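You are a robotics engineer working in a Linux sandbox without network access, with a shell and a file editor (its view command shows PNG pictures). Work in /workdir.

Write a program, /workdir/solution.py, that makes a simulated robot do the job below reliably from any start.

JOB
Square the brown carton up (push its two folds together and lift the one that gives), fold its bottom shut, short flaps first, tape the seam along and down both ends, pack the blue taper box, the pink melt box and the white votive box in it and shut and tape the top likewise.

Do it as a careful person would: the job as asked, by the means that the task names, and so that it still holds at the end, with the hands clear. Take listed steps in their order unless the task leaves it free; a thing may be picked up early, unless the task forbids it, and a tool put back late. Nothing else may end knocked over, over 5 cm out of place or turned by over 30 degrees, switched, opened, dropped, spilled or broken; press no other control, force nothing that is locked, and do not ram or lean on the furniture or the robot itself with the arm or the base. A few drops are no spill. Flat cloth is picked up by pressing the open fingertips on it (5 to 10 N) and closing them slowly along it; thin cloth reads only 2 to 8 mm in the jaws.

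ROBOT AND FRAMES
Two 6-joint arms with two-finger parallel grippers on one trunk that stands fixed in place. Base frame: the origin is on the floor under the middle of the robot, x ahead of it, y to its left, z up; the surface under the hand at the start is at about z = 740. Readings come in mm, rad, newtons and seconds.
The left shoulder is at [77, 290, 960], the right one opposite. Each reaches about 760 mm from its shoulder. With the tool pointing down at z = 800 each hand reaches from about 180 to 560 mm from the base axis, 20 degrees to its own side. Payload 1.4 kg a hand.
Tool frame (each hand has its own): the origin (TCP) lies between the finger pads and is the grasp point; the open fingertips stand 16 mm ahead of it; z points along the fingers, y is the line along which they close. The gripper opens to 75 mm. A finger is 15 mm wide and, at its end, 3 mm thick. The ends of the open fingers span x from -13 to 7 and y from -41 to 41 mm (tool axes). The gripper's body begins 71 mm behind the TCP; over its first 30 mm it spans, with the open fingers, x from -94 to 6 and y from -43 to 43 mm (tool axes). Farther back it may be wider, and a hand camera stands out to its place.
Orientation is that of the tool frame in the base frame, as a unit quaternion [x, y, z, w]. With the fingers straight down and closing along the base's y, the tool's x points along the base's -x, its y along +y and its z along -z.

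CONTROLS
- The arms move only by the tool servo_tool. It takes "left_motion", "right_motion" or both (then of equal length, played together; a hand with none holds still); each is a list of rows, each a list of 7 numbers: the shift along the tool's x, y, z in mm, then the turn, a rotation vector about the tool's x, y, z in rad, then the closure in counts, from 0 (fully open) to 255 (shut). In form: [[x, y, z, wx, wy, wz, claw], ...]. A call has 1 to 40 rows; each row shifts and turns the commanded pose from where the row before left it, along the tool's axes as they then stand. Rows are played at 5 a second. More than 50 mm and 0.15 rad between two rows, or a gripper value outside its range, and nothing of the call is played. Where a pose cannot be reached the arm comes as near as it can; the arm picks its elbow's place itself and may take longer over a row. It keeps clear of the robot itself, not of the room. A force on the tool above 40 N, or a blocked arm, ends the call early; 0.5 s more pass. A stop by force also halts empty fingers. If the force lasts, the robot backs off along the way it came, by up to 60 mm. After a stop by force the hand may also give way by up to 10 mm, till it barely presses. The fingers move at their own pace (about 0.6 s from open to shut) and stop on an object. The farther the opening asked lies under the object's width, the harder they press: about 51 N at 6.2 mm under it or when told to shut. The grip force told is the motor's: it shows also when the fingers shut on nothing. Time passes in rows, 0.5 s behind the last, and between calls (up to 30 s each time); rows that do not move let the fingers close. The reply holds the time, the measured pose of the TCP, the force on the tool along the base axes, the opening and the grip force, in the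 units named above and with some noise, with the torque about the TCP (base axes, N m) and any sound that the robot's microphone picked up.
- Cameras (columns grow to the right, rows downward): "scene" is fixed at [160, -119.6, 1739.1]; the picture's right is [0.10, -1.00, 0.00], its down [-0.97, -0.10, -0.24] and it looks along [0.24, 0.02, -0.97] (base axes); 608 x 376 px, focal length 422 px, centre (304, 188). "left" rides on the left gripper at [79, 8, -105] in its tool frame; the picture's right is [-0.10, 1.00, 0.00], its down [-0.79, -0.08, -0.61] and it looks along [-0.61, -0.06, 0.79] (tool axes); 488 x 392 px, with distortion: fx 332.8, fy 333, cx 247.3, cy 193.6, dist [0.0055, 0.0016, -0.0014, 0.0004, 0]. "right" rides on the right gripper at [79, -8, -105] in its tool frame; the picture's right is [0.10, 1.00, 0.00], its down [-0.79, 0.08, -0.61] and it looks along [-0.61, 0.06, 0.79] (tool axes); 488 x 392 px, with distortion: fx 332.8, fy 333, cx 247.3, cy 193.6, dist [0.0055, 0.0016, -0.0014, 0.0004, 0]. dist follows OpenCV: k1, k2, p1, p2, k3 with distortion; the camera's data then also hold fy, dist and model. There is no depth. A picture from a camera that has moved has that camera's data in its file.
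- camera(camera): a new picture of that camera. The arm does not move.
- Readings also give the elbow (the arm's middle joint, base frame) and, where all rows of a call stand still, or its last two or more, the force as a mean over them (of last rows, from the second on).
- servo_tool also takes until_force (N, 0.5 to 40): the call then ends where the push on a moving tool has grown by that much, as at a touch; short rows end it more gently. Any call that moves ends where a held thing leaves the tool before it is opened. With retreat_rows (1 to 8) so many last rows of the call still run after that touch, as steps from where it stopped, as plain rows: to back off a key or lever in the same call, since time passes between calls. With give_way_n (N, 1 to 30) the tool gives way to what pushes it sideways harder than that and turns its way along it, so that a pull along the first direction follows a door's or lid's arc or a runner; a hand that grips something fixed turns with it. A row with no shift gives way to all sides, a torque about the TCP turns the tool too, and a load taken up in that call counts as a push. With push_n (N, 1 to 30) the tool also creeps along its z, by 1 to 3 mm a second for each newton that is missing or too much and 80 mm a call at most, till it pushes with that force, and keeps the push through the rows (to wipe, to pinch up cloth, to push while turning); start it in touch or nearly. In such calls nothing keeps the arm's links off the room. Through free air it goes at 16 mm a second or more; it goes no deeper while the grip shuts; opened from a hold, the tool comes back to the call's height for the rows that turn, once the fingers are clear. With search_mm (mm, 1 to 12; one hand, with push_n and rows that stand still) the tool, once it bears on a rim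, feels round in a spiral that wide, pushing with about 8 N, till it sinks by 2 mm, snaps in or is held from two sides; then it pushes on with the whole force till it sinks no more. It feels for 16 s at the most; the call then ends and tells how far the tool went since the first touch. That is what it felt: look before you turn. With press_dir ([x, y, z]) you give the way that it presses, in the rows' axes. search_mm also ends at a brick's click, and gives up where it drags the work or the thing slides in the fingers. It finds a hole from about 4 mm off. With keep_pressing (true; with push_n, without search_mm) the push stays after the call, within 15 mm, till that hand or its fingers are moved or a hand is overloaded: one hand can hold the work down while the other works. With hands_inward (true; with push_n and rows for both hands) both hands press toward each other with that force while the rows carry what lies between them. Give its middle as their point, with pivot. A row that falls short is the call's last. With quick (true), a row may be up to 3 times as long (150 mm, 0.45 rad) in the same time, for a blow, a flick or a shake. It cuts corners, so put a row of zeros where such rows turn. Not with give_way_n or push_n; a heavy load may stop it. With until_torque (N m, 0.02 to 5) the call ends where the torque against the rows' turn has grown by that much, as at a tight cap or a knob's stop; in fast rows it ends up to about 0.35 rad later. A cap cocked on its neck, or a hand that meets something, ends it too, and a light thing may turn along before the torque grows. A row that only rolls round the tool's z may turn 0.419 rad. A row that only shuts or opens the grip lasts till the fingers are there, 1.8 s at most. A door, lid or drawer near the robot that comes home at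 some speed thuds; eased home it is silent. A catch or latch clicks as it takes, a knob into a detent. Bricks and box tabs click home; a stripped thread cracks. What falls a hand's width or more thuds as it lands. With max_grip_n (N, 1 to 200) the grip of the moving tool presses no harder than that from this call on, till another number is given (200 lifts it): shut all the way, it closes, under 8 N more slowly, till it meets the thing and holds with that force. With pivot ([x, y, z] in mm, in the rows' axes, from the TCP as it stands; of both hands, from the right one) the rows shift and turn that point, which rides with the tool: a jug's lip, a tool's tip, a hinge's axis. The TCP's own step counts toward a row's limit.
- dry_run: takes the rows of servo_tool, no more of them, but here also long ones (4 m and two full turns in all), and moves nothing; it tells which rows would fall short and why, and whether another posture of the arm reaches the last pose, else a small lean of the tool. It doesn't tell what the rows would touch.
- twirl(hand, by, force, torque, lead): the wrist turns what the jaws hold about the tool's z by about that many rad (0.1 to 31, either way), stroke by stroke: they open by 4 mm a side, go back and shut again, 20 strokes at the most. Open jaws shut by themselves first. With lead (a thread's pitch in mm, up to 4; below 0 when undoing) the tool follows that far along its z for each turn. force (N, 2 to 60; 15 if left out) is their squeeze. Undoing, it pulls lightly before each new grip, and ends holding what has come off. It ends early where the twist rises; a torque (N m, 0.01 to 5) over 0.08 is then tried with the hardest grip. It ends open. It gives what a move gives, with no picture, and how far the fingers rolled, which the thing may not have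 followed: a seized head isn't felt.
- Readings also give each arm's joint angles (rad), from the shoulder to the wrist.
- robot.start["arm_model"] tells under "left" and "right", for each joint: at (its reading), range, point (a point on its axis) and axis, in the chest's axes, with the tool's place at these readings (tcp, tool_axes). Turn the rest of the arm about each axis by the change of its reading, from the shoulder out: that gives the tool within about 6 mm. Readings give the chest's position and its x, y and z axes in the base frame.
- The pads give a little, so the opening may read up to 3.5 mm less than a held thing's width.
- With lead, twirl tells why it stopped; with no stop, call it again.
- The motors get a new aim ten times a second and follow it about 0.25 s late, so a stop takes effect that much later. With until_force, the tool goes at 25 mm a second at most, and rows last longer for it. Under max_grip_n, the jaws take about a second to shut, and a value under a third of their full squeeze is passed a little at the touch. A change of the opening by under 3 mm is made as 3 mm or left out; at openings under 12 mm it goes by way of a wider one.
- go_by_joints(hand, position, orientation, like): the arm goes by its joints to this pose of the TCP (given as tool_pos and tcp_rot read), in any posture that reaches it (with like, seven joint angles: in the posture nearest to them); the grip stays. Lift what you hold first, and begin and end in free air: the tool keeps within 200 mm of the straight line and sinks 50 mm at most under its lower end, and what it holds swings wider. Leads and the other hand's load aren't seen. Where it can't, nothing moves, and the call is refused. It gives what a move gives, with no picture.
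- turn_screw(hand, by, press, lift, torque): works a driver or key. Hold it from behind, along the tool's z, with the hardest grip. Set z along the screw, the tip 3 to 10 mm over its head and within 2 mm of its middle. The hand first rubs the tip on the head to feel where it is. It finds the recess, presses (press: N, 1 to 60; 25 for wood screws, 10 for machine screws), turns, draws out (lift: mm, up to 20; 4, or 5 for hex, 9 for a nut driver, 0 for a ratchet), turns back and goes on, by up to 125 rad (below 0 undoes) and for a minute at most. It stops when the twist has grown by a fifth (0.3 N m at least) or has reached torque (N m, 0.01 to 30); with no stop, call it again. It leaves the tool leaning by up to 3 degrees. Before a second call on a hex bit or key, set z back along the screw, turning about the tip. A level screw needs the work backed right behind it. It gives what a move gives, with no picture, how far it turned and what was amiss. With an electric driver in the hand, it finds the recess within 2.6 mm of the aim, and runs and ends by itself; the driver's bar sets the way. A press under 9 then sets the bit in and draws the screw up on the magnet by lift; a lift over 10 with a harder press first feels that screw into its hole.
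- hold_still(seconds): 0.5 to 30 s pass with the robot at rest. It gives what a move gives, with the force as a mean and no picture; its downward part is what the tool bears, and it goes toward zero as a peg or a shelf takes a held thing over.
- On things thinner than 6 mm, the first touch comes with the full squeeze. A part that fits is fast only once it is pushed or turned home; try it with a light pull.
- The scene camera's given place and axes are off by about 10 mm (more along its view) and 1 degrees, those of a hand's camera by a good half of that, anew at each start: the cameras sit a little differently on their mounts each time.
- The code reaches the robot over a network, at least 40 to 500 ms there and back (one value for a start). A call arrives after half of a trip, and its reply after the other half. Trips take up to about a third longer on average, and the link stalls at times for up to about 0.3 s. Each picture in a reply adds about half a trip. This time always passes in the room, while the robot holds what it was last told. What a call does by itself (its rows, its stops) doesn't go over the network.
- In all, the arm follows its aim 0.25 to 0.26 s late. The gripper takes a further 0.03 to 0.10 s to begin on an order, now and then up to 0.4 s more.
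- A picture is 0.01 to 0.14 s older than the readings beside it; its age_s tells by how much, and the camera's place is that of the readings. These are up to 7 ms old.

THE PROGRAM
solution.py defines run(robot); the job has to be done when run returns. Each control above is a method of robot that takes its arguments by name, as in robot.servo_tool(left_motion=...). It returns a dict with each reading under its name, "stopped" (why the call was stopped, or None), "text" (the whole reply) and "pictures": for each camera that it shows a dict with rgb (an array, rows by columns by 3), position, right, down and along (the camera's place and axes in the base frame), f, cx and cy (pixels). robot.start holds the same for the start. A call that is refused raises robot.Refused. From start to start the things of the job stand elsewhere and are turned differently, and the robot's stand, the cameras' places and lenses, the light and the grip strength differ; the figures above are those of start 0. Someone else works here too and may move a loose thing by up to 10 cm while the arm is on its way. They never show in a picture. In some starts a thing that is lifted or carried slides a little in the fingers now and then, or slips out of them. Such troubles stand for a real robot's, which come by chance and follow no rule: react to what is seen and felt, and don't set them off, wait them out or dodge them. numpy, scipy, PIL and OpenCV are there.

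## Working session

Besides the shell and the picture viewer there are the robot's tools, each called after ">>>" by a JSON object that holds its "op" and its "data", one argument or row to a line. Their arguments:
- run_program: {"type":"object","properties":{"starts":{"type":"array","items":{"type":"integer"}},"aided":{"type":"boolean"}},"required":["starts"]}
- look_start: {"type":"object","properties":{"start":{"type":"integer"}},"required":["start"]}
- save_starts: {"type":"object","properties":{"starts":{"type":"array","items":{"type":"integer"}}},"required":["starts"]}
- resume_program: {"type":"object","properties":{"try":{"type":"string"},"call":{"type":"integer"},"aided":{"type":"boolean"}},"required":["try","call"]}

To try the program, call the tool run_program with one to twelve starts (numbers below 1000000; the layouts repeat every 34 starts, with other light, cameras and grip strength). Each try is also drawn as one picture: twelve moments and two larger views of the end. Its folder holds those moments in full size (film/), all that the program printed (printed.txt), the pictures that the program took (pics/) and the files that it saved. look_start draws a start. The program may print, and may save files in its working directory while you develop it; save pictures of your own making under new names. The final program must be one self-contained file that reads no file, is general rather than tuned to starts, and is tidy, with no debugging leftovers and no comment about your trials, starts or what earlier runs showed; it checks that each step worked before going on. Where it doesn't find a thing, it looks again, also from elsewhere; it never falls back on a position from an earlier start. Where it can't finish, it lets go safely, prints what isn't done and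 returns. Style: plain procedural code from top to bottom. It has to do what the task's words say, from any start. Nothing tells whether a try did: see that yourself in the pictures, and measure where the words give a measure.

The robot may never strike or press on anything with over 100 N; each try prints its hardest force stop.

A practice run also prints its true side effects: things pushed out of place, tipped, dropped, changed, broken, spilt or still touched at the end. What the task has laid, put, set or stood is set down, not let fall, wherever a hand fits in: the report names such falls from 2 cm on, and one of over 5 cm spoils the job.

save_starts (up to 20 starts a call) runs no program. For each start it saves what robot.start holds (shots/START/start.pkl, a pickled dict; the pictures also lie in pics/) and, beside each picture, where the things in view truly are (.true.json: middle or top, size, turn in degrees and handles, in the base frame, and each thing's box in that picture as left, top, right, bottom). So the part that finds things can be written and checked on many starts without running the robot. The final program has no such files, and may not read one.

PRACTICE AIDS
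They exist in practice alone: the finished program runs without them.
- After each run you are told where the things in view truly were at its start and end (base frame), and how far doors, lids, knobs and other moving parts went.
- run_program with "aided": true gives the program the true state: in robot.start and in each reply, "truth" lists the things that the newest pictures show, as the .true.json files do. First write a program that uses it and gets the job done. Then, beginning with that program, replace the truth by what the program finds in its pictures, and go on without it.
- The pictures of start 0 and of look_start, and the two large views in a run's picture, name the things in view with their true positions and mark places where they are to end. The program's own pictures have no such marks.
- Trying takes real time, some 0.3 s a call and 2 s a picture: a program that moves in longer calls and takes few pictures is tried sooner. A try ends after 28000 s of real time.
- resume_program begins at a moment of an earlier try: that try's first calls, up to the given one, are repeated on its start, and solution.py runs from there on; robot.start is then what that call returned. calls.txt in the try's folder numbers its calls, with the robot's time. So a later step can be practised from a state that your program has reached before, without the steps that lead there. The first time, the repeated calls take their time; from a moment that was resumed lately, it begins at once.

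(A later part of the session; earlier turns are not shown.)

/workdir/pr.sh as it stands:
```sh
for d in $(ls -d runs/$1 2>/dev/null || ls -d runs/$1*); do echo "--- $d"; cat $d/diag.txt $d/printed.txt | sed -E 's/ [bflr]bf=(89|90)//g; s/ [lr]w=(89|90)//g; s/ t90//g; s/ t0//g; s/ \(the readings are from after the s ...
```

>>> {"op": "run_program", "data": {
  "starts": [138,142,146,150,151,152,153,154,156,157,164,166],
  "aided": true
}}

```text
start 138: the program ran to its end; ended at 1169 s after 409 calls; force stops 0; side effects: tape gun is still touched; picture: runs/100_start138/film.png
truly, at the start (base frame, mm): blue taper box middle [456.0, 144.0, 753.0], turned 178.0 degrees; brown carton inside top [507.0, -171.0, 818.0], turned -100.0 degrees; pink melt box middle [389.0, 23.0, 757.0], turned -169.0 degrees; white votive box middle [641.0, 47.0, 760.0], turned -28.0 degrees; purple wax rosette middle [448.0, 236.0, 766.0], turned 132.0 degrees; pink wax bloom middle [448.0, 294.0, 766.0], turned 95.0 degrees; brown carton front bottom flap middle [463.0, -164.0, 742.0], turned to 0.0 degrees (shut 90.0, open 0.0); brown carton left bottom flap middle [472.0, -135.0, 748.0], turned to 0.0 degrees (shut 90.0, open 0.0); plant board middle [508.0, 265.0, 750.0], turned -90.0 degrees; brown carton back bottom flap middle [438.0, -311.0, 751.0], turned to 0.0 degrees (shut 90.0, open 0.0); brown carton right bottom flap middle [437.0, -342.0, 744.0], turned to -0.0 degrees (shut 90.0, open 0.0); tall wax cactus middle [568.0, 265.0, 782.0], turned -117.0 degrees; brown carton left wall middle [556.0, -149.0, 748.0], turned to 2.0 degrees (shut 90.0, open 0.0); brown carton back wall middle [526.0, -326.0, 751.0], turned to 178.0 degrees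 (shut 90.0, open 0.0); brown carton left top flap middle [640.0, -163.0, 748.0], turned to 0.0 degrees (shut 90.0, open 0.0); brown carton front top flap middle [638.0, -193.0, 742.0], turned to 0.0 degrees (shut 90.0, open 0.0)
truly, at the end (base frame, mm): brown carton middle [509.0, -41.0, 866.0], turned 157.0 degrees; blue taper box middle [360.0, 542.0, 753.0], turned -90.0 degrees; pink melt box middle [360.0, 379.0, 757.0], turned -90.0 degrees; white votive box middle [357.0, 227.0, 760.0], turned -92.0 degrees; green tape gun middle [655.0, -187.0, 995.0], turned 4.0 degrees; brown carton left bottom flap middle [540.0, -137.0, 911.0], turned to 92.7 degrees (shut 90.0, open 0.0); brown carton left wall middle [574.0, -153.0, 866.0], turned to 87.4 degrees (shut 90.0, open 0.0); brown carton front bottom flap middle [497.0, -69.0, 940.0], turned to 52.6 degrees (shut 90.0, open 0.0); brown carton back bottom flap middle [455.0, -152.0, 940.0], turned to 53.3 degrees (shut 90.0, open 0.0); brown carton back wall middle [443.0, -180.0, 866.0], turned to 92.6 degrees (shut 90.0, open 0.0); brown carton right bottom flap middle [412.0, -85.0, 911.0], turned to 93.1 degrees (shut 90.0, open 0.0); brown carton left top flap middle [574.0, -153.0, 782.0], turned to 0.0 degrees (shut 90.0, open 0.0); carton leaflet middle [848.0, -180.0, 873.0], turned -89.0 degrees; brown carton front top flap middle [509.0, -42.0, 778.0], turned to 0.5 degrees (shut 90.0, open 0.0); brown carton back top flap middle [443.0, -179.0, 778.0], turned to 1.6 degrees (shut 90.0, open 0.0); brown carton right wall middle [378.0, -68.0, 866.0], turned to 87.4 degrees (shut 90.0, open 0.0)
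truly, parts that move: brown carton front bottom flap turns from 90 (shut) to 0 (open) degrees: 0 at the start, -0.2 to 90.1 on the way, 52.6 at the end; brown carton left bottom flap turns from 90 (shut) to 0 (open) degrees: 0 at the start, 0 to 160.8 on the way, 92.7 at the end; brown carton back bottom flap turns from 90 (shut) to 0 (open) degrees: 0 at the start, -16.9 to 90.4 on the way, 53.3 at the end; brown carton right bottom flap turns from 90 (shut) to 0 (open) degrees: -0 at the start, -0 to 161.7 on the way, 93.1 at the end; brown carton left wall turns from 90 (shut) to 0 (open) degrees: 2 at the start, 2 to 135.1 on the way, 87.4 at the end; brown carton back wall turns from 90 (shut) to 0 (open) degrees: 178 at the start, 45 to 178 on the way, 92.6 at the end; brown carton left top flap turns from 90 (shut) to 0 (open) degrees: 0 at the start, 0 to 0 on the way, 0 at the end; brown carton front top flap turns from 90 (shut) to 0 (open) degrees: 0 at the start, -2.8 to 7.2 on the way, 0.5 at the end
GAVE UP at 14 tape the bottom a pose is out of reach [14, 14, 14, 14, 14, 14]

start 142: the program ran to its end; ended at 1631 s after 715 calls; force stops 0; side effects: none; picture: runs/100_start142/film.png
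truly, at the start (base frame, mm): brown carton middle [478.0, -155.0, 742.0], turned -90.0 degrees; blue taper box middle [448.0, 100.0, 753.0], turned 2.0 degrees; brown carton inside top [433.0, -155.0, 818.0], turned -90.0 degrees; pink melt box middle [423.0, 15.0, 757.0], turned -4.0 degrees; white votive box middle [631.0, 120.0, 760.0], turned 120.0 degrees; purple wax rosette middle [448.0, 236.0, 766.0], turned 132.0 degrees; brown carton left bottom flap middle [393.0, -125.0, 748.0], turned to 0.0 degrees (shut 90.0, open 0.0); brown carton front bottom flap middle [389.0, -155.0, 742.0], turned to 0.0 degrees (shut 90.0, open 0.0); pink wax bloom middle [448.0, 294.0, 766.0], turned 95.0 degrees; teal wax rosette middle [508.0, 236.0, 766.0], turned -154.0 degrees; brown carton back bottom flap middle [389.0, -305.0, 751.0], turned to 0.0 degrees (shut 90.0, open 0.0); brown carton left wall middle [478.0, -125.0, 748.0], turned to 2.0 degrees (shut 90.0, open 0.0); plant board middle [508.0, 265.0, 750.0], turned -90.0 degrees; tall wax cactus middle [568.0, 265.0, 782.0], turned -117.0 degrees; brown carton back wall middle [478.0, -305.0, 751.0], turned to 178.0 degrees (shut 90.0, open 0.0); brown carton left top flap middle [563.0, -125.0, 748.0], turned to 0.0 degrees (shut 90.0, open 0.0)
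truly, at the end (base frame, mm): brown carton middle [413.0, -156.0, 792.0], turned 142.0 degrees
truly, parts that move: brown carton left bottom flap turns from 90 (shut) to 0 (open) degrees: 0 at the start, 0 to 163.6 on the way, 89.7 at the end; brown carton front bottom flap turns from 90 (shut) to 0 (open) degrees: 0 at the start, -0.3 to 90.4 on the way, 90 at the end; brown carton back bottom flap turns from 90 (shut) to 0 (open) degrees: 0 at the start, -16.8 to 90.4 on the way, 90 at the end; brown carton left wall turns from 90 (shut) to 0 (open) degrees: 2 at the start, 2 to 135.1 on the way, 87.4 at the end; brown carton back wall turns from 90 (shut) to 0 (open) degrees: 178 at the start, 45 to 178 on the way, 92.6 at the end; brown carton left top flap turns from 90 (shut) to 0 (open) degrees: 0 at the start, -1.3 to 149.9 on the way, 90 at the end; brown carton front top flap turns from 90 (shut) to 0 (open) degrees: 0 at the start, -11.2 to 90.3 on the way, 90.2 at the end; brown carton back top flap turns from 90 (shut) to 0 (open) degrees: 0 at the start, -2.3 to 90.3 on the way, 90.3 at the end
got to 31 troubles in []

start 146: the program ran to its end; ended at 1507 s after 664 calls; force stops 0; side effects: none; picture: runs/100_start146/film.png
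truly, at the start (base frame, mm): brown carton middle [435.0, -85.0, 742.0], turned -91.0 degrees; blue taper box middle [485.0, 228.0, 753.0], turned 5.0 degrees; brown carton inside top [390.0, -85.0, 818.0], turned -91.0 degrees; pink melt box middle [465.0, 116.0, 757.0], turned 114.0 degrees; white votive box middle [613.0, 126.0, 760.0], turned -169.0 degrees; brown carton back bottom flap middle [345.0, -234.0, 751.0], turned to 0.0 degrees (shut 90.0, open 0.0); brown carton back wall middle [434.0, -235.0, 751.0], turned to 178.0 degrees (shut 90.0, open 0.0); brown carton front bottom flap middle [346.0, -84.0, 742.0], turned to 0.0 degrees (shut 90.0, open 0.0); brown carton left bottom flap middle [350.0, -54.0, 748.0], turned to 0.0 degrees (shut 90.0, open 0.0); brown carton left wall middle [435.0, -55.0, 748.0], turned to 2.0 degrees (shut 90.0, open 0.0); pink wax bloom middle [448.0, 394.0, 766.0], turned 95.0 degrees; brown carton back top flap middle [522.0, -236.0, 751.0], turned to 0.0 degrees (shut 90.0, open 0.0); brown carton front top flap middle [524.0, -86.0, 742.0], turned to 0.0 degrees (shut 90.0, open 0.0); brown carton left top flap middle [520.0, -56.0, 748.0], turned to 0.0 degrees (shut 90.0, open 0.0); concrete candle trough middle [528.0, 590.0, 763.0], turned -90.0 degrees; purple wax rosette middle [448.0, 336.0, 766.0], turned 132.0 degrees
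truly, at the end (base frame, mm): brown carton middle [403.0, -154.0, 792.0], turned 141.0 degrees
truly, parts that move: brown carton back bottom flap turns from 90 (shut) to 0 (open) degrees: 0 at the start, -19.4 to 90.3 on the way, 90 at the end; brown carton back wall turns from 90 (shut) to 0 (open) degrees: 178 at the start, 45 to 178 on the way, 92.1 at the end; brown carton front bottom flap turns from 90 (shut) to 0 (open) degrees: 0 at the start, -0.5 to 90.4 on the way, 90 at the end; brown carton left bottom flap turns from 90 (shut) to 0 (open) degrees: 0 at the start, -0.2 to 158.2 on the way, 89.7 at the end; brown carton left wall turns from 90 (shut) to 0 (open) degrees: 2 at the start, 2 to 135 on the way, 87.9 at the end; brown carton back top flap turns from 90 (shut) to 0 (open) degrees: 0 at the start, -3 to 90.3 on the way, 90.3 at the end; brown carton front top flap turns from 90 (shut) to 0 (open) degrees: 0 at the start, -11.4 to 90.3 on the way, 90.2 at the end; brown carton left top flap turns from 90 (shut) to 0 (open) degrees: 0 at the start, -1.3 to 149.9 on the way, 90 at the end
got to 31 troubles in []

start 150: the program ran to its end; ended at 1903 s after 794 calls; force stops 0; side effects: none; picture: runs/100_start150/film.png
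truly, at the start (base frame, mm): brown carton middle [525.0, -171.0, 742.0], turned -102.0 degrees; blue taper box middle [469.0, 122.0, 753.0], turned 18.0 degrees; brown carton inside top [481.0, -162.0, 818.0], turned -102.0 degrees; pink melt box middle [393.0, 29.0, 757.0], turned 176.0 degrees; white votive box middle [672.0, 132.0, 760.0], turned 61.0 degrees; brown carton front bottom flap middle [438.0, -153.0, 742.0], turned to 0.0 degrees (shut 90.0, open 0.0); brown carton left bottom flap middle [448.0, -124.0, 748.0], turned to 0.0 degrees (shut 90.0, open 0.0); brown carton back bottom flap middle [407.0, -299.0, 751.0], turned to 0.0 degrees (shut 90.0, open 0.0); brown carton left wall middle [531.0, -141.0, 748.0], turned to 2.0 degrees (shut 90.0, open 0.0); brown carton back wall middle [494.0, -317.0, 751.0], turned to 178.0 degrees (shut 90.0, open 0.0); brown carton left top flap middle [614.0, -159.0, 748.0], turned to 0.0 degrees (shut 90.0, open 0.0); purple wax rosette middle [448.0, 236.0, 766.0], turned 132.0 degrees; brown carton front top flap middle [612.0, -189.0, 742.0], turned to 0.0 degrees (shut 90.0, open 0.0); concrete candle trough middle [528.0, 490.0, 763.0], turned -90.0 degrees; brown carton back top flap middle [581.0, -336.0, 751.0], turned to 0.0 degrees (shut 90.0, open 0.0); plant board middle [508.0, 265.0, 750.0], turned -90.0 degrees
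truly, at the end (base frame, mm): brown carton middle [401.0, -172.0, 792.0], turned 143.0 degrees
truly, parts that move: brown carton front bottom flap turns from 90 (shut) to 0 (open) degrees: 0 at the start, -0.2 to 90.4 on the way, 90 at the end; brown carton left bottom flap turns from 90 (shut) to 0 (open) degrees: 0 at the start, 0 to 163.1 on the way, 89.7 at the end; brown carton back bottom flap turns from 90 (shut) to 0 (open) degrees: 0 at the start, -15.9 to 90.4 on the way, 90 at the end; brown carton left wall turns from 90 (shut) to 0 (open) degrees: 2 at the start, 2 to 135.1 on the way, 87.7 at the end; brown carton back wall turns from 90 (shut) to 0 (open) degrees: 178 at the start, 45 to 178 on the way, 92.3 at the end; brown carton left top flap turns from 90 (shut) to 0 (open) degrees: 0 at the start, -1.2 to 149.8 on the way, 90 at the end; brown carton front top flap turns from 90 (shut) to 0 (open) degrees: 0 at the start, -8.1 to 90.3 on the way, 90.2 at the end; brown carton back top flap turns from 90 (shut) to 0 (open) degrees: 0 at the start, -3.4 to 90.3 on the way, 90.3 at the end
got to 31 troubles in [14, 14, 14]

start 151: the program ran to its end; ended at 1073 s after 442 calls; force stops 0; side effects: none; picture: runs/100_start151/film.png
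truly, at the start (base frame, mm): brown carton middle [422.0, -120.0, 742.0], turned -102.0 degrees; blue taper box middle [394.0, 181.0, 753.0], turned 0.0 degrees; brown carton inside top [378.0, -110.0, 818.0], turned -102.0 degrees; pink melt box middle [386.0, 63.0, 757.0], turned -177.0 degrees; white votive box middle [553.0, 79.0, 760.0], turned 2.0 degrees; brown carton back bottom flap middle [303.0, -247.0, 751.0], turned to 0.0 degrees (shut 90.0, open 0.0); brown carton back wall middle [389.0, -266.0, 751.0], turned to 178.0 degrees (shut 90.0, open 0.0); brown carton front bottom flap middle [335.0, -101.0, 742.0], turned to 0.0 degrees (shut 90.0, open 0.0); brown carton left bottom flap middle [345.0, -72.0, 748.0], turned to 0.0 degrees (shut 90.0, open 0.0); purple wax rosette middle [348.0, 286.0, 766.0], turned 132.0 degrees; brown carton back top flap middle [476.0, -285.0, 751.0], turned to 0.0 degrees (shut 90.0, open 0.0); brown carton left wall middle [428.0, -90.0, 748.0], turned to 2.0 degrees (shut 90.0, open 0.0); teal wax rosette middle [408.0, 286.0, 766.0], turned -154.0 degrees; brown carton front top flap middle [508.0, -139.0, 742.0], turned to 0.0 degrees (shut 90.0, open 0.0); brown carton left top flap middle [511.0, -109.0, 748.0], turned to 0.0 degrees (shut 90.0, open 0.0); plant board middle [408.0, 315.0, 750.0], turned -90.0 degrees
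truly, at the end (base frame, mm): brown carton middle [508.0, -31.0, 866.0], turned 155.0 degrees; blue taper box middle [266.0, 532.0, 753.0], turned 90.0 degrees; brown carton inside top [476.0, -101.0, 911.0], turned 155.0 degrees; pink melt box middle [267.0, 373.0, 757.0], turned -91.0 degrees; white votive box middle [268.0, 229.0, 760.0], turned -89.0 degrees
truly, parts that move: brown carton back bottom flap turns from 90 (shut) to 0 (open) degrees: 0 at the start, -14.8 to 90.4 on the way, 53.3 at the end; brown carton back wall turns from 90 (shut) to 0 (open) degrees: 178 at the start, 45 to 178 on the way, 92.5 at the end; brown carton front bottom flap turns from 90 (shut) to 0 (open) degrees: 0 at the start, -0.2 to 90.2 on the way, 52.8 at the end; brown carton left bottom flap turns from 90 (shut) to 0 (open) degrees: 0 at the start, 0 to 160.6 on the way, 90.6 at the end; brown carton back top flap turns from 90 (shut) to 0 (open) degrees: 0 at the start, -2.9 to 5.1 on the way, 1.5 at the end; brown carton left wall turns from 90 (shut) to 0 (open) degrees: 2 at the start, 2 to 135.1 on the way, 87.5 at the end; brown carton front top flap turns from 90 (shut) to 0 (open) degrees: 0 at the start, -2.4 to 6.2 on the way, 0.2 at the end; brown carton left top flap turns from 90 (shut) to 0 (open) degrees: 0 at the start, 0 to 0 on the way, -0 at the end
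GAVE UP at 14 tape the bottom the right hand has lost its load [5, 14, 14, 14, 14, 14, 14]

start 152: the program ran to its end; ended at 981 s after 444 calls; force stops 0; side effects: none; picture: runs/100_start152/film.png
truly, at the start (base frame, mm): brown carton middle [498.0, -128.0, 742.0], turned -99.0 degrees; blue taper box middle [429.0, 183.0, 753.0], turned 2.0 degrees; brown carton inside top [454.0, -121.0, 818.0], turned -99.0 degrees; pink melt box middle [395.0, 108.0, 757.0], turned -7.0 degrees; white votive box middle [601.0, 84.0, 760.0], turned 150.0 degrees; brown carton front bottom flap middle [410.0, -114.0, 742.0], turned to 0.0 degrees (shut 90.0, open 0.0); brown carton back bottom flap middle [386.0, -262.0, 751.0], turned to 0.0 degrees (shut 90.0, open 0.0); brown carton left bottom flap middle [419.0, -85.0, 748.0], turned to 0.0 degrees (shut 90.0, open 0.0); brown carton back wall middle [473.0, -276.0, 751.0], turned to 178.0 degrees (shut 90.0, open 0.0); brown carton left wall middle [503.0, -99.0, 748.0], turned to 2.0 degrees (shut 90.0, open 0.0); purple wax rosette middle [448.0, 286.0, 766.0], turned 132.0 degrees; brown carton front top flap middle [586.0, -143.0, 742.0], turned to 0.0 degrees (shut 90.0, open 0.0); brown carton back top flap middle [561.0, -291.0, 751.0], turned to 0.0 degrees (shut 90.0, open 0.0); brown carton left top flap middle [587.0, -113.0, 748.0], turned to 0.0 degrees (shut 90.0, open 0.0); teal wax rosette middle [508.0, 286.0, 766.0], turned -154.0 degrees; pink wax bloom middle [448.0, 344.0, 766.0], turned 95.0 degrees
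truly, at the end (base frame, mm): brown carton middle [492.0, -47.0, 866.0], turned 161.0 degrees; blue taper box middle [356.0, 408.0, 753.0], turned 90.0 degrees; brown carton inside top [466.0, -119.0, 911.0], turned 161.0 degrees; pink melt box middle [357.0, 565.0, 757.0], turned 91.0 degrees; white votive box middle [360.0, 230.0, 760.0], turned 91.0 degrees
truly, parts that move: brown carton front bottom flap turns from 90 (shut) to 0 (open) degrees: 0 at the start, -0.2 to 90.1 on the way, 53 at the end; brown carton back bottom flap turns from 90 (shut) to 0 (open) degrees: 0 at the start, -15.8 to 90.3 on the way, 53.3 at the end; brown carton left bottom flap turns from 90 (shut) to 0 (open) degrees: 0 at the start, 0 to 158 on the way, 89 at the end; brown carton back wall turns from 90 (shut) to 0 (open) degrees: 178 at the start, 45 to 178 on the way, 92.6 at the end; brown carton left wall turns from 90 (shut) to 0 (open) degrees: 2 at the start, 2 to 135.1 on the way, 87.4 at the end; brown carton front top flap turns from 90 (shut) to 0 (open) degrees: 0 at the start, -2.6 to 6.7 on the way, 0.8 at the end; brown carton back top flap turns from 90 (shut) to 0 (open) degrees: 0 at the start, -2.5 to 6.8 on the way, 1.4 at the end; brown carton left top flap turns from 90 (shut) to 0 (open) degrees: 0 at the start, 0 to 0 on the way, 0 at the end
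GAVE UP at 14 tape the bottom a pose is out of reach [14, 14, 14, 14, 14, 14]

start 153: the program ran to its end; ended at 1610 s after 723 calls; force stops 0; side effects: none; picture: runs/100_start153/film.png
truly, at the start (base frame, mm): brown carton middle [428.0, -105.0, 742.0], turned -90.0 degrees; blue taper box middle [500.0, 104.0, 753.0], turned -110.0 degrees; brown carton inside top [383.0, -105.0, 818.0], turned -90.0 degrees; pink melt box middle [359.0, 116.0, 757.0], turned -158.0 degrees; white votive box middle [614.0, 112.0, 760.0], turned 106.0 degrees; purple wax rosette middle [398.0, 286.0, 766.0], turned 132.0 degrees; brown carton front bottom flap middle [339.0, -105.0, 742.0], turned to 0.0 degrees (shut 90.0, open 0.0); brown carton back bottom flap middle [339.0, -255.0, 751.0], turned to 0.0 degrees (shut 90.0, open 0.0); teal wax rosette middle [458.0, 286.0, 766.0], turned -154.0 degrees; brown carton left bottom flap middle [343.0, -75.0, 748.0], turned to 0.0 degrees (shut 90.0, open 0.0); pink wax bloom middle [398.0, 344.0, 766.0], turned 95.0 degrees; brown carton back wall middle [428.0, -255.0, 751.0], turned to 178.0 degrees (shut 90.0, open 0.0); brown carton left wall middle [428.0, -75.0, 748.0], turned to 2.0 degrees (shut 90.0, open 0.0); plant board middle [458.0, 315.0, 750.0], turned -90.0 degrees; tall wax cactus middle [518.0, 315.0, 782.0], turned -117.0 degrees; brown carton left top flap middle [513.0, -75.0, 748.0], turned to 0.0 degrees (shut 90.0, open 0.0)
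truly, at the end (base frame, mm): brown carton middle [403.0, -155.0, 792.0], turned 142.0 degrees
truly, parts that move: brown carton front bottom flap turns from 90 (shut) to 0 (open) degrees: 0 at the start, -0.2 to 90.4 on the way, 90 at the end; brown carton back bottom flap turns from 90 (shut) to 0 (open) degrees: 0 at the start, -18.5 to 90.4 on the way, 90 at the end; brown carton left bottom flap turns from 90 (shut) to 0 (open) degrees: 0 at the start, 0 to 162.2 on the way, 89.7 at the end; brown carton back wall turns from 90 (shut) to 0 (open) degrees: 178 at the start, 45 to 178 on the way, 92.6 at the end; brown carton left wall turns from 90 (shut) to 0 (open) degrees: 2 at the start, 2 to 135 on the way, 87.4 at the end; brown carton left top flap turns from 90 (shut) to 0 (open) degrees: 0 at the start, -1.4 to 149.9 on the way, 90 at the end; brown carton front top flap turns from 90 (shut) to 0 (open) degrees: 0 at the start, -10.9 to 90.3 on the way, 90.2 at the end; brown carton back top flap turns from 90 (shut) to 0 (open) degrees: 0 at the start, -3.3 to 90.3 on the way, 90.3 at the end
got to 31 troubles in [14, 18]

start 154: the program ran to its end; ended at 1591 s after 669 calls; force stops 0; side effects: none; picture: runs/100_start154/film.png
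truly, at the start (base frame, mm): brown carton middle [428.0, -55.0, 742.0], turned -90.0 degrees; blue taper box middle [398.0, 200.0, 753.0], turned 2.0 degrees; brown carton inside top [383.0, -55.0, 818.0], turned -90.0 degrees; pink melt box middle [396.0, 118.0, 757.0], turned 5.0 degrees; white votive box middle [628.0, 174.0, 760.0], turned -110.0 degrees; purple wax rosette middle [398.0, 336.0, 766.0], turned 132.0 degrees; brown carton back bottom flap middle [339.0, -205.0, 751.0], turned to 0.0 degrees (shut 90.0, open 0.0); brown carton front bottom flap middle [339.0, -55.0, 742.0], turned to 0.0 degrees (shut 90.0, open 0.0); teal wax rosette middle [458.0, 336.0, 766.0], turned -154.0 degrees; brown carton left bottom flap middle [343.0, -25.0, 748.0], turned to 0.0 degrees (shut 90.0, open 0.0); brown carton back wall middle [428.0, -205.0, 751.0], turned to 178.0 degrees (shut 90.0, open 0.0); brown carton left wall middle [428.0, -25.0, 748.0], turned to 2.0 degrees (shut 90.0, open 0.0); pink wax bloom middle [398.0, 394.0, 766.0], turned 95.0 degrees; plant board middle [458.0, 365.0, 750.0], turned -90.0 degrees; tall wax cactus middle [518.0, 365.0, 782.0], turned -117.0 degrees; brown carton left top flap middle [513.0, -25.0, 748.0], turned to 0.0 degrees (shut 90.0, open 0.0)
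truly, at the end (base frame, mm): brown carton middle [405.0, -159.0, 792.0], turned 142.0 degrees
truly, parts that move: brown carton back bottom flap turns from 90 (shut) to 0 (open) degrees: 0 at the start, -18.9 to 90.4 on the way, 90 at the end; brown carton front bottom flap turns from 90 (shut) to 0 (open) degrees: 0 at the start, -0.2 to 90.3 on the way, 90 at the end; brown carton left bottom flap turns from 90 (shut) to 0 (open) degrees: 0 at the start, 0 to 159 on the way, 89.7 at the end; brown carton back wall turns from 90 (shut) to 0 (open) degrees: 178 at the start, 45 to 178 on the way, 92.5 at the end; brown carton left wall turns from 90 (shut) to 0 (open) degrees: 2 at the start, 2 to 135 on the way, 87.5 at the end; brown carton left top flap turns from 90 (shut) to 0 (open) degrees: 0 at the start, -1.5 to 149.8 on the way, 90 at the end; brown carton front top flap turns from 90 (shut) to 0 (open) degrees: 0 at the start, -12 to 90.3 on the way, 90.3 at the end; brown carton back top flap turns from 90 (shut) to 0 (open) degrees: 0 at the start, -3.4 to 90.3 on the way, 90.3 at the end
got to 31 troubles in [4]

start 156: the program ran to its end; ended at 2001 s after 770 calls; force stops 1, the hardest at 40 N; side effects: none; picture: runs/100_start156/film.png
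truly, at the start (base frame, mm): brown carton middle [491.0, -165.0, 742.0], turned -63.0 degrees; blue taper box middle [461.0, 105.0, 753.0], turned 11.0 degrees; brown carton inside top [451.0, -185.0, 818.0], turned -63.0 degrees; pink melt box middle [436.0, -2.0, 757.0], turned 177.0 degrees; white votive box middle [672.0, -43.0, 760.0], turned -72.0 degrees; brown carton left bottom flap middle [402.0, -176.0, 748.0], turned to 0.0 degrees (shut 90.0, open 0.0); brown carton front bottom flap middle [412.0, -205.0, 742.0], turned to 0.0 degrees (shut 90.0, open 0.0); brown carton back bottom flap middle [479.0, -339.0, 751.0], turned to 0.0 degrees (shut 90.0, open 0.0); brown carton left wall middle [478.0, -138.0, 748.0], turned to 2.0 degrees (shut 90.0, open 0.0); brown carton back wall middle [558.0, -299.0, 751.0], turned to 178.0 degrees (shut 90.0, open 0.0); purple wax rosette middle [498.0, 236.0, 766.0], turned 132.0 degrees; brown carton left top flap middle [553.0, -100.0, 748.0], turned to 0.0 degrees (shut 90.0, open 0.0); brown carton front top flap middle [570.0, -125.0, 742.0], turned to 0.0 degrees (shut 90.0, open 0.0); pink wax bloom middle [498.0, 294.0, 766.0], turned 95.0 degrees; teal wax rosette middle [558.0, 236.0, 766.0], turned -154.0 degrees; brown carton back top flap middle [638.0, -259.0, 751.0], turned to 0.0 degrees (shut 90.0, open 0.0)
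truly, at the end (base frame, mm): brown carton middle [426.0, -151.0, 792.0], turned 143.0 degrees
truly, parts that move: brown carton left bottom flap turns from 90 (shut) to 0 (open) degrees: 0 at the start, 0 to 161.4 on the way, 89.7 at the end; brown carton front bottom flap turns from 90 (shut) to 0 (open) degrees: 0 at the start, -0.2 to 90.4 on the way, 90 at the end; brown carton back bottom flap turns from 90 (shut) to 0 (open) degrees: 0 at the start, -16.2 to 90.4 on the way, 90 at the end; brown carton left wall turns from 90 (shut) to 0 (open) degrees: 2 at the start, 2 to 135 on the way, 87.4 at the end; brown carton back wall turns from 90 (shut) to 0 (open) degrees: 178 at the start, 45 to 178 on the way, 92.6 at the end; brown carton left top flap turns from 90 (shut) to 0 (open) degrees: 0 at the start, -1.3 to 150.2 on the way, 90 at the end; brown carton front top flap turns from 90 (shut) to 0 (open) degrees: 0 at the start, -13.8 to 90.3 on the way, 90.2 at the end; brown carton back top flap turns from 90 (shut) to 0 (open) degrees: 0 at the start, -2.8 to 90.3 on the way, 90.3 at the end
got to 31 troubles in [14, 16]

start 157: the program ran to its end; ended at 1845 s after 784 calls; force stops 0; side effects: none; picture: runs/100_start157/film.png
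truly, at the start (base frame, mm): blue taper box middle [479.0, 169.0, 753.0], turned -7.0 degrees; brown carton inside top [419.0, -123.0, 818.0], turned -119.0 degrees; pink melt box middle [335.0, 70.0, 757.0], turned -18.0 degrees; white votive box middle [563.0, 58.0, 760.0], turned 142.0 degrees; concrete candle trough middle [478.0, 540.0, 763.0], turned -90.0 degrees; pink wax bloom middle [398.0, 344.0, 766.0], turned 95.0 degrees; brown carton back bottom flap middle [308.0, -232.0, 751.0], turned to 0.0 degrees (shut 90.0, open 0.0); purple wax rosette middle [398.0, 286.0, 766.0], turned 132.0 degrees; brown carton front bottom flap middle [380.0, -101.0, 742.0], turned to 0.0 degrees (shut 90.0, open 0.0); brown carton left bottom flap middle [398.0, -77.0, 748.0], turned to 0.0 degrees (shut 90.0, open 0.0); plant board middle [458.0, 315.0, 750.0], turned -90.0 degrees; brown carton right bottom flap middle [297.0, -261.0, 744.0], turned to -0.0 degrees (shut 90.0, open 0.0); teal wax rosette middle [458.0, 286.0, 766.0], turned -154.0 degrees; tall wax cactus middle [518.0, 315.0, 782.0], turned -117.0 degrees; brown carton back wall middle [385.0, -275.0, 751.0], turned to 178.0 degrees (shut 90.0, open 0.0); brown carton left wall middle [472.0, -118.0, 748.0], turned to 2.0 degrees (shut 90.0, open 0.0)
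truly, at the end (base frame, mm): brown carton middle [414.0, -165.0, 792.0], turned 143.0 degrees
truly, parts that move: brown carton back bottom flap turns from 90 (shut) to 0 (open) degrees: 0 at the start, -18.1 to 90.4 on the way, 90 at the end; brown carton front bottom flap turns from 90 (shut) to 0 (open) degrees: 0 at the start, -0.2 to 90.4 on the way, 90 at the end; brown carton left bottom flap turns from 90 (shut) to 0 (open) degrees: 0 at the start, 0 to 162.4 on the way, 89.7 at the end; brown carton right bottom flap turns from 90 (shut) to 0 (open) degrees: -0 at the start, -0 to 162.4 on the way, 89.7 at the end; brown carton back wall turns from 90 (shut) to 0 (open) degrees: 178 at the start, 45 to 178 on the way, 92.4 at the end; brown carton left wall turns from 90 (shut) to 0 (open) degrees: 2 at the start, 2 to 135 on the way, 87.6 at the end; brown carton left top flap turns from 90 (shut) to 0 (open) degrees: 0 at the start, -1.5 to 150.2 on the way, 90 at the end; brown carton front top flap turns from 90 (shut) to 0 (open) degrees: 0 at the start, -14.6 to 90.3 on the way, 90.2 at the end
got to 31 troubles in [3, 3, 14, 28]

start 164: the program ran to its end; ended at 1765 s after 775 calls; force stops 0; side effects: none; picture: runs/100_start164/film.png
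truly, at the start (base frame, mm): brown carton middle [408.0, -63.0, 742.0], turned -90.0 degrees; blue taper box middle [382.0, 196.0, 753.0], turned -5.0 degrees; brown carton inside top [363.0, -63.0, 818.0], turned -90.0 degrees; pink melt box middle [396.0, 113.0, 757.0], turned -6.0 degrees; white votive box middle [555.0, 207.0, 760.0], turned 157.0 degrees; brown carton left bottom flap middle [322.0, -33.0, 748.0], turned to 0.0 degrees (shut 90.0, open 0.0); brown carton front bottom flap middle [319.0, -64.0, 742.0], turned to 0.0 degrees (shut 90.0, open 0.0); brown carton left wall middle [407.0, -33.0, 748.0], turned to 2.0 degrees (shut 90.0, open 0.0); brown carton back bottom flap middle [319.0, -213.0, 751.0], turned to 0.0 degrees (shut 90.0, open 0.0); purple wax rosette middle [398.0, 336.0, 766.0], turned 132.0 degrees; brown carton right bottom flap middle [323.0, -244.0, 744.0], turned to -0.0 degrees (shut 90.0, open 0.0); brown carton back wall middle [408.0, -213.0, 751.0], turned to 178.0 degrees (shut 90.0, open 0.0); brown carton left top flap middle [492.0, -33.0, 748.0], turned to 0.0 degrees (shut 90.0, open 0.0); teal wax rosette middle [458.0, 336.0, 766.0], turned -154.0 degrees; brown carton right wall middle [408.0, -243.0, 744.0], turned to 2.0 degrees (shut 90.0, open 0.0); brown carton front top flap middle [496.0, -63.0, 742.0], turned to 0.0 degrees (shut 90.0, open 0.0)
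truly, at the end (base frame, mm): brown carton middle [421.0, -140.0, 792.0], turned 143.0 degrees
truly, parts that move: brown carton left bottom flap turns from 90 (shut) to 0 (open) degrees: 0 at the start, 0 to 160.3 on the way, 89.7 at the end; brown carton front bottom flap turns from 90 (shut) to 0 (open) degrees: 0 at the start, -0.2 to 90.3 on the way, 90 at the end; brown carton left wall turns from 90 (shut) to 0 (open) degrees: 2 at the start, 2 to 135 on the way, 87.8 at the end; brown carton back bottom flap turns from 90 (shut) to 0 (open) degrees: 0 at the start, -17.8 to 90.4 on the way, 90 at the end; brown carton right bottom flap turns from 90 (shut) to 0 (open) degrees: -0 at the start, -0 to 161.6 on the way, 89.7 at the end; brown carton back wall turns from 90 (shut) to 0 (open) degrees: 178 at the start, 45 to 178 on the way, 92.2 at the end; brown carton left top flap turns from 90 (shut) to 0 (open) degrees: 0 at the start, -1.3 to 149.9 on the way, 90 at the end; brown carton right wall turns from 90 (shut) to 0 (open) degrees: 2 at the start, 2 to 135 on the way, 87.8 at the end
got to 31 troubles in [14, 14]

start 166: the program ran to its end; ended at 1733 s after 690 calls; force stops 0; side effects: none; picture: runs/100_start166/film.png
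truly, at the start (base frame, mm): brown carton middle [387.0, -157.0, 742.0], turned -92.0 degrees; blue taper box middle [449.0, 135.0, 753.0], turned -15.0 degrees; brown carton inside top [342.0, -156.0, 818.0], turned -92.0 degrees; pink melt box middle [346.0, 11.0, 757.0], turned -172.0 degrees; white votive box middle [541.0, 23.0, 760.0], turned 160.0 degrees; purple wax rosette middle [398.0, 236.0, 766.0], turned 132.0 degrees; teal wax rosette middle [458.0, 236.0, 766.0], turned -154.0 degrees; brown carton back bottom flap middle [293.0, -304.0, 751.0], turned to 0.0 degrees (shut 90.0, open 0.0); brown carton back wall middle [381.0, -307.0, 751.0], turned to 178.0 degrees (shut 90.0, open 0.0); brown carton front bottom flap middle [298.0, -154.0, 742.0], turned to 0.0 degrees (shut 90.0, open 0.0); brown carton left bottom flap middle [303.0, -124.0, 748.0], turned to 0.0 degrees (shut 90.0, open 0.0); pink wax bloom middle [398.0, 294.0, 766.0], turned 95.0 degrees; brown carton left wall middle [388.0, -127.0, 748.0], turned to 2.0 degrees (shut 90.0, open 0.0); plant board middle [458.0, 265.0, 750.0], turned -90.0 degrees; brown carton back top flap middle [470.0, -310.0, 751.0], turned to 0.0 degrees (shut 90.0, open 0.0); tall wax cactus middle [518.0, 265.0, 782.0], turned -117.0 degrees
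truly, at the end (base frame, mm): brown carton middle [406.0, -162.0, 792.0], turned 143.0 degrees
truly, parts that move: brown carton back bottom flap turns from 90 (shut) to 0 (open) degrees: 0 at the start, -16.4 to 90.4 on the way, 90 at the end; brown carton back wall turns from 90 (shut) to 0 (open) degrees: 178 at the start, 45 to 178 on the way, 92.5 at the end; brown carton front bottom flap turns from 90 (shut) to 0 (open) degrees: 0 at the start, -0.2 to 90.4 on the way, 90 at the end; brown carton left bottom flap turns from 90 (shut) to 0 (open) degrees: 0 at the start, -0.1 to 162.5 on the way, 89.7 at the end; brown carton left wall turns from 90 (shut) to 0 (open) degrees: 2 at the start, 2 to 135.1 on the way, 87.5 at the end; brown carton back top flap turns from 90 (shut) to 0 (open) degrees: 0 at the start, -2.2 to 90.3 on the way, 90.3 at the end; brown carton left top flap turns from 90 (shut) to 0 (open) degrees: 0 at the start, -1.2 to 149.8 on the way, 90 at the end; brown carton front top flap turns from 90 (shut) to 0 (open) degrees: 0 at the start, -9.6 to 90.3 on the way, 90.2 at the end
got to 31 troubles in [4, 16]
```

```bash
cd /workdir; for s in 138 142 146 150 151 152 153 154 156 157 164 166; do G='!!|== 14|== 15|force' W=150 sh pr.sh 100_start$s; done
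```

```text
--- runs/100_start138
!! DRIFT TEST
 #282 837s == 14 tape the bottom [20:12] root(504,23,866) y164 bbf=35 fbf=47 lbf=92 lw=87 rbf=93
!! #324 tape the bottom: a pose is out of reach tape:1673 tape_seam:1437 arch:493
!! #349 tape the bottom: a pose is out of reach tape:1673 tape_seam:1437 arch:493
!! #374 tape the bottom: a pose is out of reach tape:1673 tape_seam:1437 arch:493
!! #400 tape the bottom: a pose is out of reach tape:1673 tape_seam:1438 fly:1432
!! #404 tape the bottom: a pose is out of reach seek_gun:1519 seek:908 park:512
!! #406 tape the bottom: a pose is out of reach seek_gun:1519 seek:908 park:512
 #409 1168s == 14 GAVE UP [20:22] root(509,-41,866) y157 bbf=53 fbf=52 lbf=92 lw=87 rbf=93
--- runs/100_start142
!! DRIFT TEST
 #280 689s == 14 tape the bottom [20:09] root(497,21,866) y162 bbf=47 fbf=46 lbf=91 lw=87 rbf=91
 #386 912s == 15 turn the carton over [20:16] root(499,-31,866) y162
--- runs/100_start146
 #252 603s == 14 tape the bottom [20:07] root(509,-22,866) y143 bbf=47 fbf=47 lbf=91 lw=87 rw=87
 #339 791s == 15 turn the carton over [20:13] root(506,-21,866) y143
--- runs/100_start150
!! DRIFT TEST
 #277 713s == 14 tape the bottom [20:10] root(517,15,866) y163 bbf=35 fbf=46 lbf=92 lw=87 rbf=92 rw=87
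!! #319 tape the bottom: a pose is out of reach tape:1673 tape_seam:1437 arch:493
!! #356 tape the bottom: a pose is out of reach tape:1673 tape_seam:1437 arch:493
!! #395 tape the bottom: a pose is out of reach tape:1673 tape_seam:1437 arch:493
 #472 1143s == 15 turn the carton over [20:24] root(516,-40,866) y158
--- runs/100_start151
!! #121 square the carton up: the carton did not stay open open_carton:1596
 #270 701s == 14 tape the bottom [20:10] root(520,-5,866) y144 bbf=34 fbf=46 lw=87 rbf=93 rw=87
!! #312 tape the bottom: a pose is out of reach tape:1673 tape_seam:1437 arch:493
!! #333 tape the bottom: the right hand has lost its load tape:1670 hold_shut:1253 travel:487
!! #352 tape the bottom: a pose is out of reach tape:1673 tape_seam:1437 arch:493
!! #377 tape the bottom: a pose is out of reach tape:1673 tape_seam:1437 arch:493
!! #402 tape the bottom: a pose is out of reach tape:1673 tape_seam:1437 arch:493
!! #437 tape the bottom: the right hand has lost its load tape:1670 hold_shut:1253 travel:487
 #442 1073s == 14 GAVE UP [20:21] root(508,-31,866) y155
--- runs/100_start152
!! DRIFT TEST
 #274 652s == 14 tape the bottom [20:08] root(495,25,866) y166 bbf=47 fbf=47 lbf=88 lw=87 rbf=88
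!! #316 tape the bottom: a pose is out of reach tape:1673 tape_seam:1437 arch:493
!! #341 tape the bottom: a pose is out of reach tape:1673 tape_seam:1437 arch:493
!! #362 tape the bottom: stopped in row 2 (right hand): the held thing left the tool; the comma tape:1660 ready_gun:1647 shift_gun:1640
!! #381 tape the bottom: a pose is out of reach tape:1673 tape_seam:1437 arch:493
!! #400 tape the bottom: stopped in row 4 (right hand): the held thing left the tool; the comma tape:1669 take_gun:1387
!! #433 tape the bottom: a pose is out of reach tape:1673 tape_seam:1437 arch:493
 #444 980s == 14 GAVE UP [20:17] root(492,-47,866) y161
--- runs/100_start153
 #249 595s == 14 tape the bottom [20:06] root(488,-29,866) y142 bbf=49 fbf=46 lbf=91 lw=87 rbf=91 rw=87
!! #275 tape the bottom: the right hand has lost its load tape:1670 hold_shut:1253 travel:487
 #367 840s == 15 turn the carton over [20:14] root(490,-28,866) y145
!! #464 pack the white box: the left hand was held up with its load pack:1704 lower_box:1349 travel:485
--- runs/100_start154
!! #81 put a box aside: stopped in row 7 (left hand): the held thing left the tool; the comman put_aside:1576 take_box:1330
 #262 650s == 14 tape the bottom [20:08] root(499,-34,866) y142 bbf=47 fbf=47 lw=87 rbf=88 rw=87
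 #347 833s == 15 turn the carton over [20:15] root(504,-31,866) y147
--- runs/100_start156
 #268 748s == 14 tape the bottom [20:10] root(516,-33,866) y145 bbf=47 fbf=48 lbf=94 lw=87 rbf=92 rw=87
!! #345 tape the bottom: the tape did not run in one piece tape:1676
 #411 1086s == 15 turn the carton over [20:21] root(518,-31,866) y147
   #458 carry:1112 stopped in row 2 (right hand): the force on the tool passed its limit at 40 N
!! #460 pack the blue box: stopped in row 2 (right hand): the force on the tool passed its limit  pack:1695 bring:1534 carry:1112
--- runs/100_start157
!! #72 put a box aside: the left hand was held up with its load put_aside:1576 lay_box:1338 travel:485
!! #88 put a box aside: the left hand was held up with its load put_aside:1576 lay_box:1338 travel:485
 #300 738s == 14 tape the bottom [20:10] root(505,-25,866) y143 bbf=45 fbf=47 lbf=92 lw=87 rbf=92 rw=87
!! #346 tape the bottom: the tape did not stick tape:1673 tape_seam:1450
 #429 1016s == 15 turn the carton over [20:20] root(513,-18,866) y148
!! #686 tape the top: stopped in row 4 (right hand): the held thing left the tool; the comma tape:1669 take_gun:1387
--- runs/100_start164
!! DRIFT TEST
 #273 648s == 14 tape the bottom [20:08] root(491,26,866) y163 bbf=47 fbf=46 lw=87 rbf=91
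!! #320 tape the bottom: a pose is out of reach tape:1673 tape_seam:1437 arch:493
!! #348 tape the bottom: a pose is out of reach tape:1673 tape_seam:1437 arch:493
 #429 991s == 15 turn the carton over [20:19] root(488,-35,866) y158
--- runs/100_start166
!! #81 put a box aside: stopped in row 7 (left hand): the held thing left the tool; the comman put_aside:1576 take_box:1330
 #271 714s == 14 tape the bottom [20:09] root(501,-35,866) y142 bbf=43 fbf=47 lbf=93 lw=87 rbf=92 rw=87
 #355 906s == 15 turn the carton over [20:16] root(506,-29,866) y147
!! #407 pack the blue box: stopped in row 5 (left hand): the held thing left the tool; the comman pack:1701 take_box:1330
```

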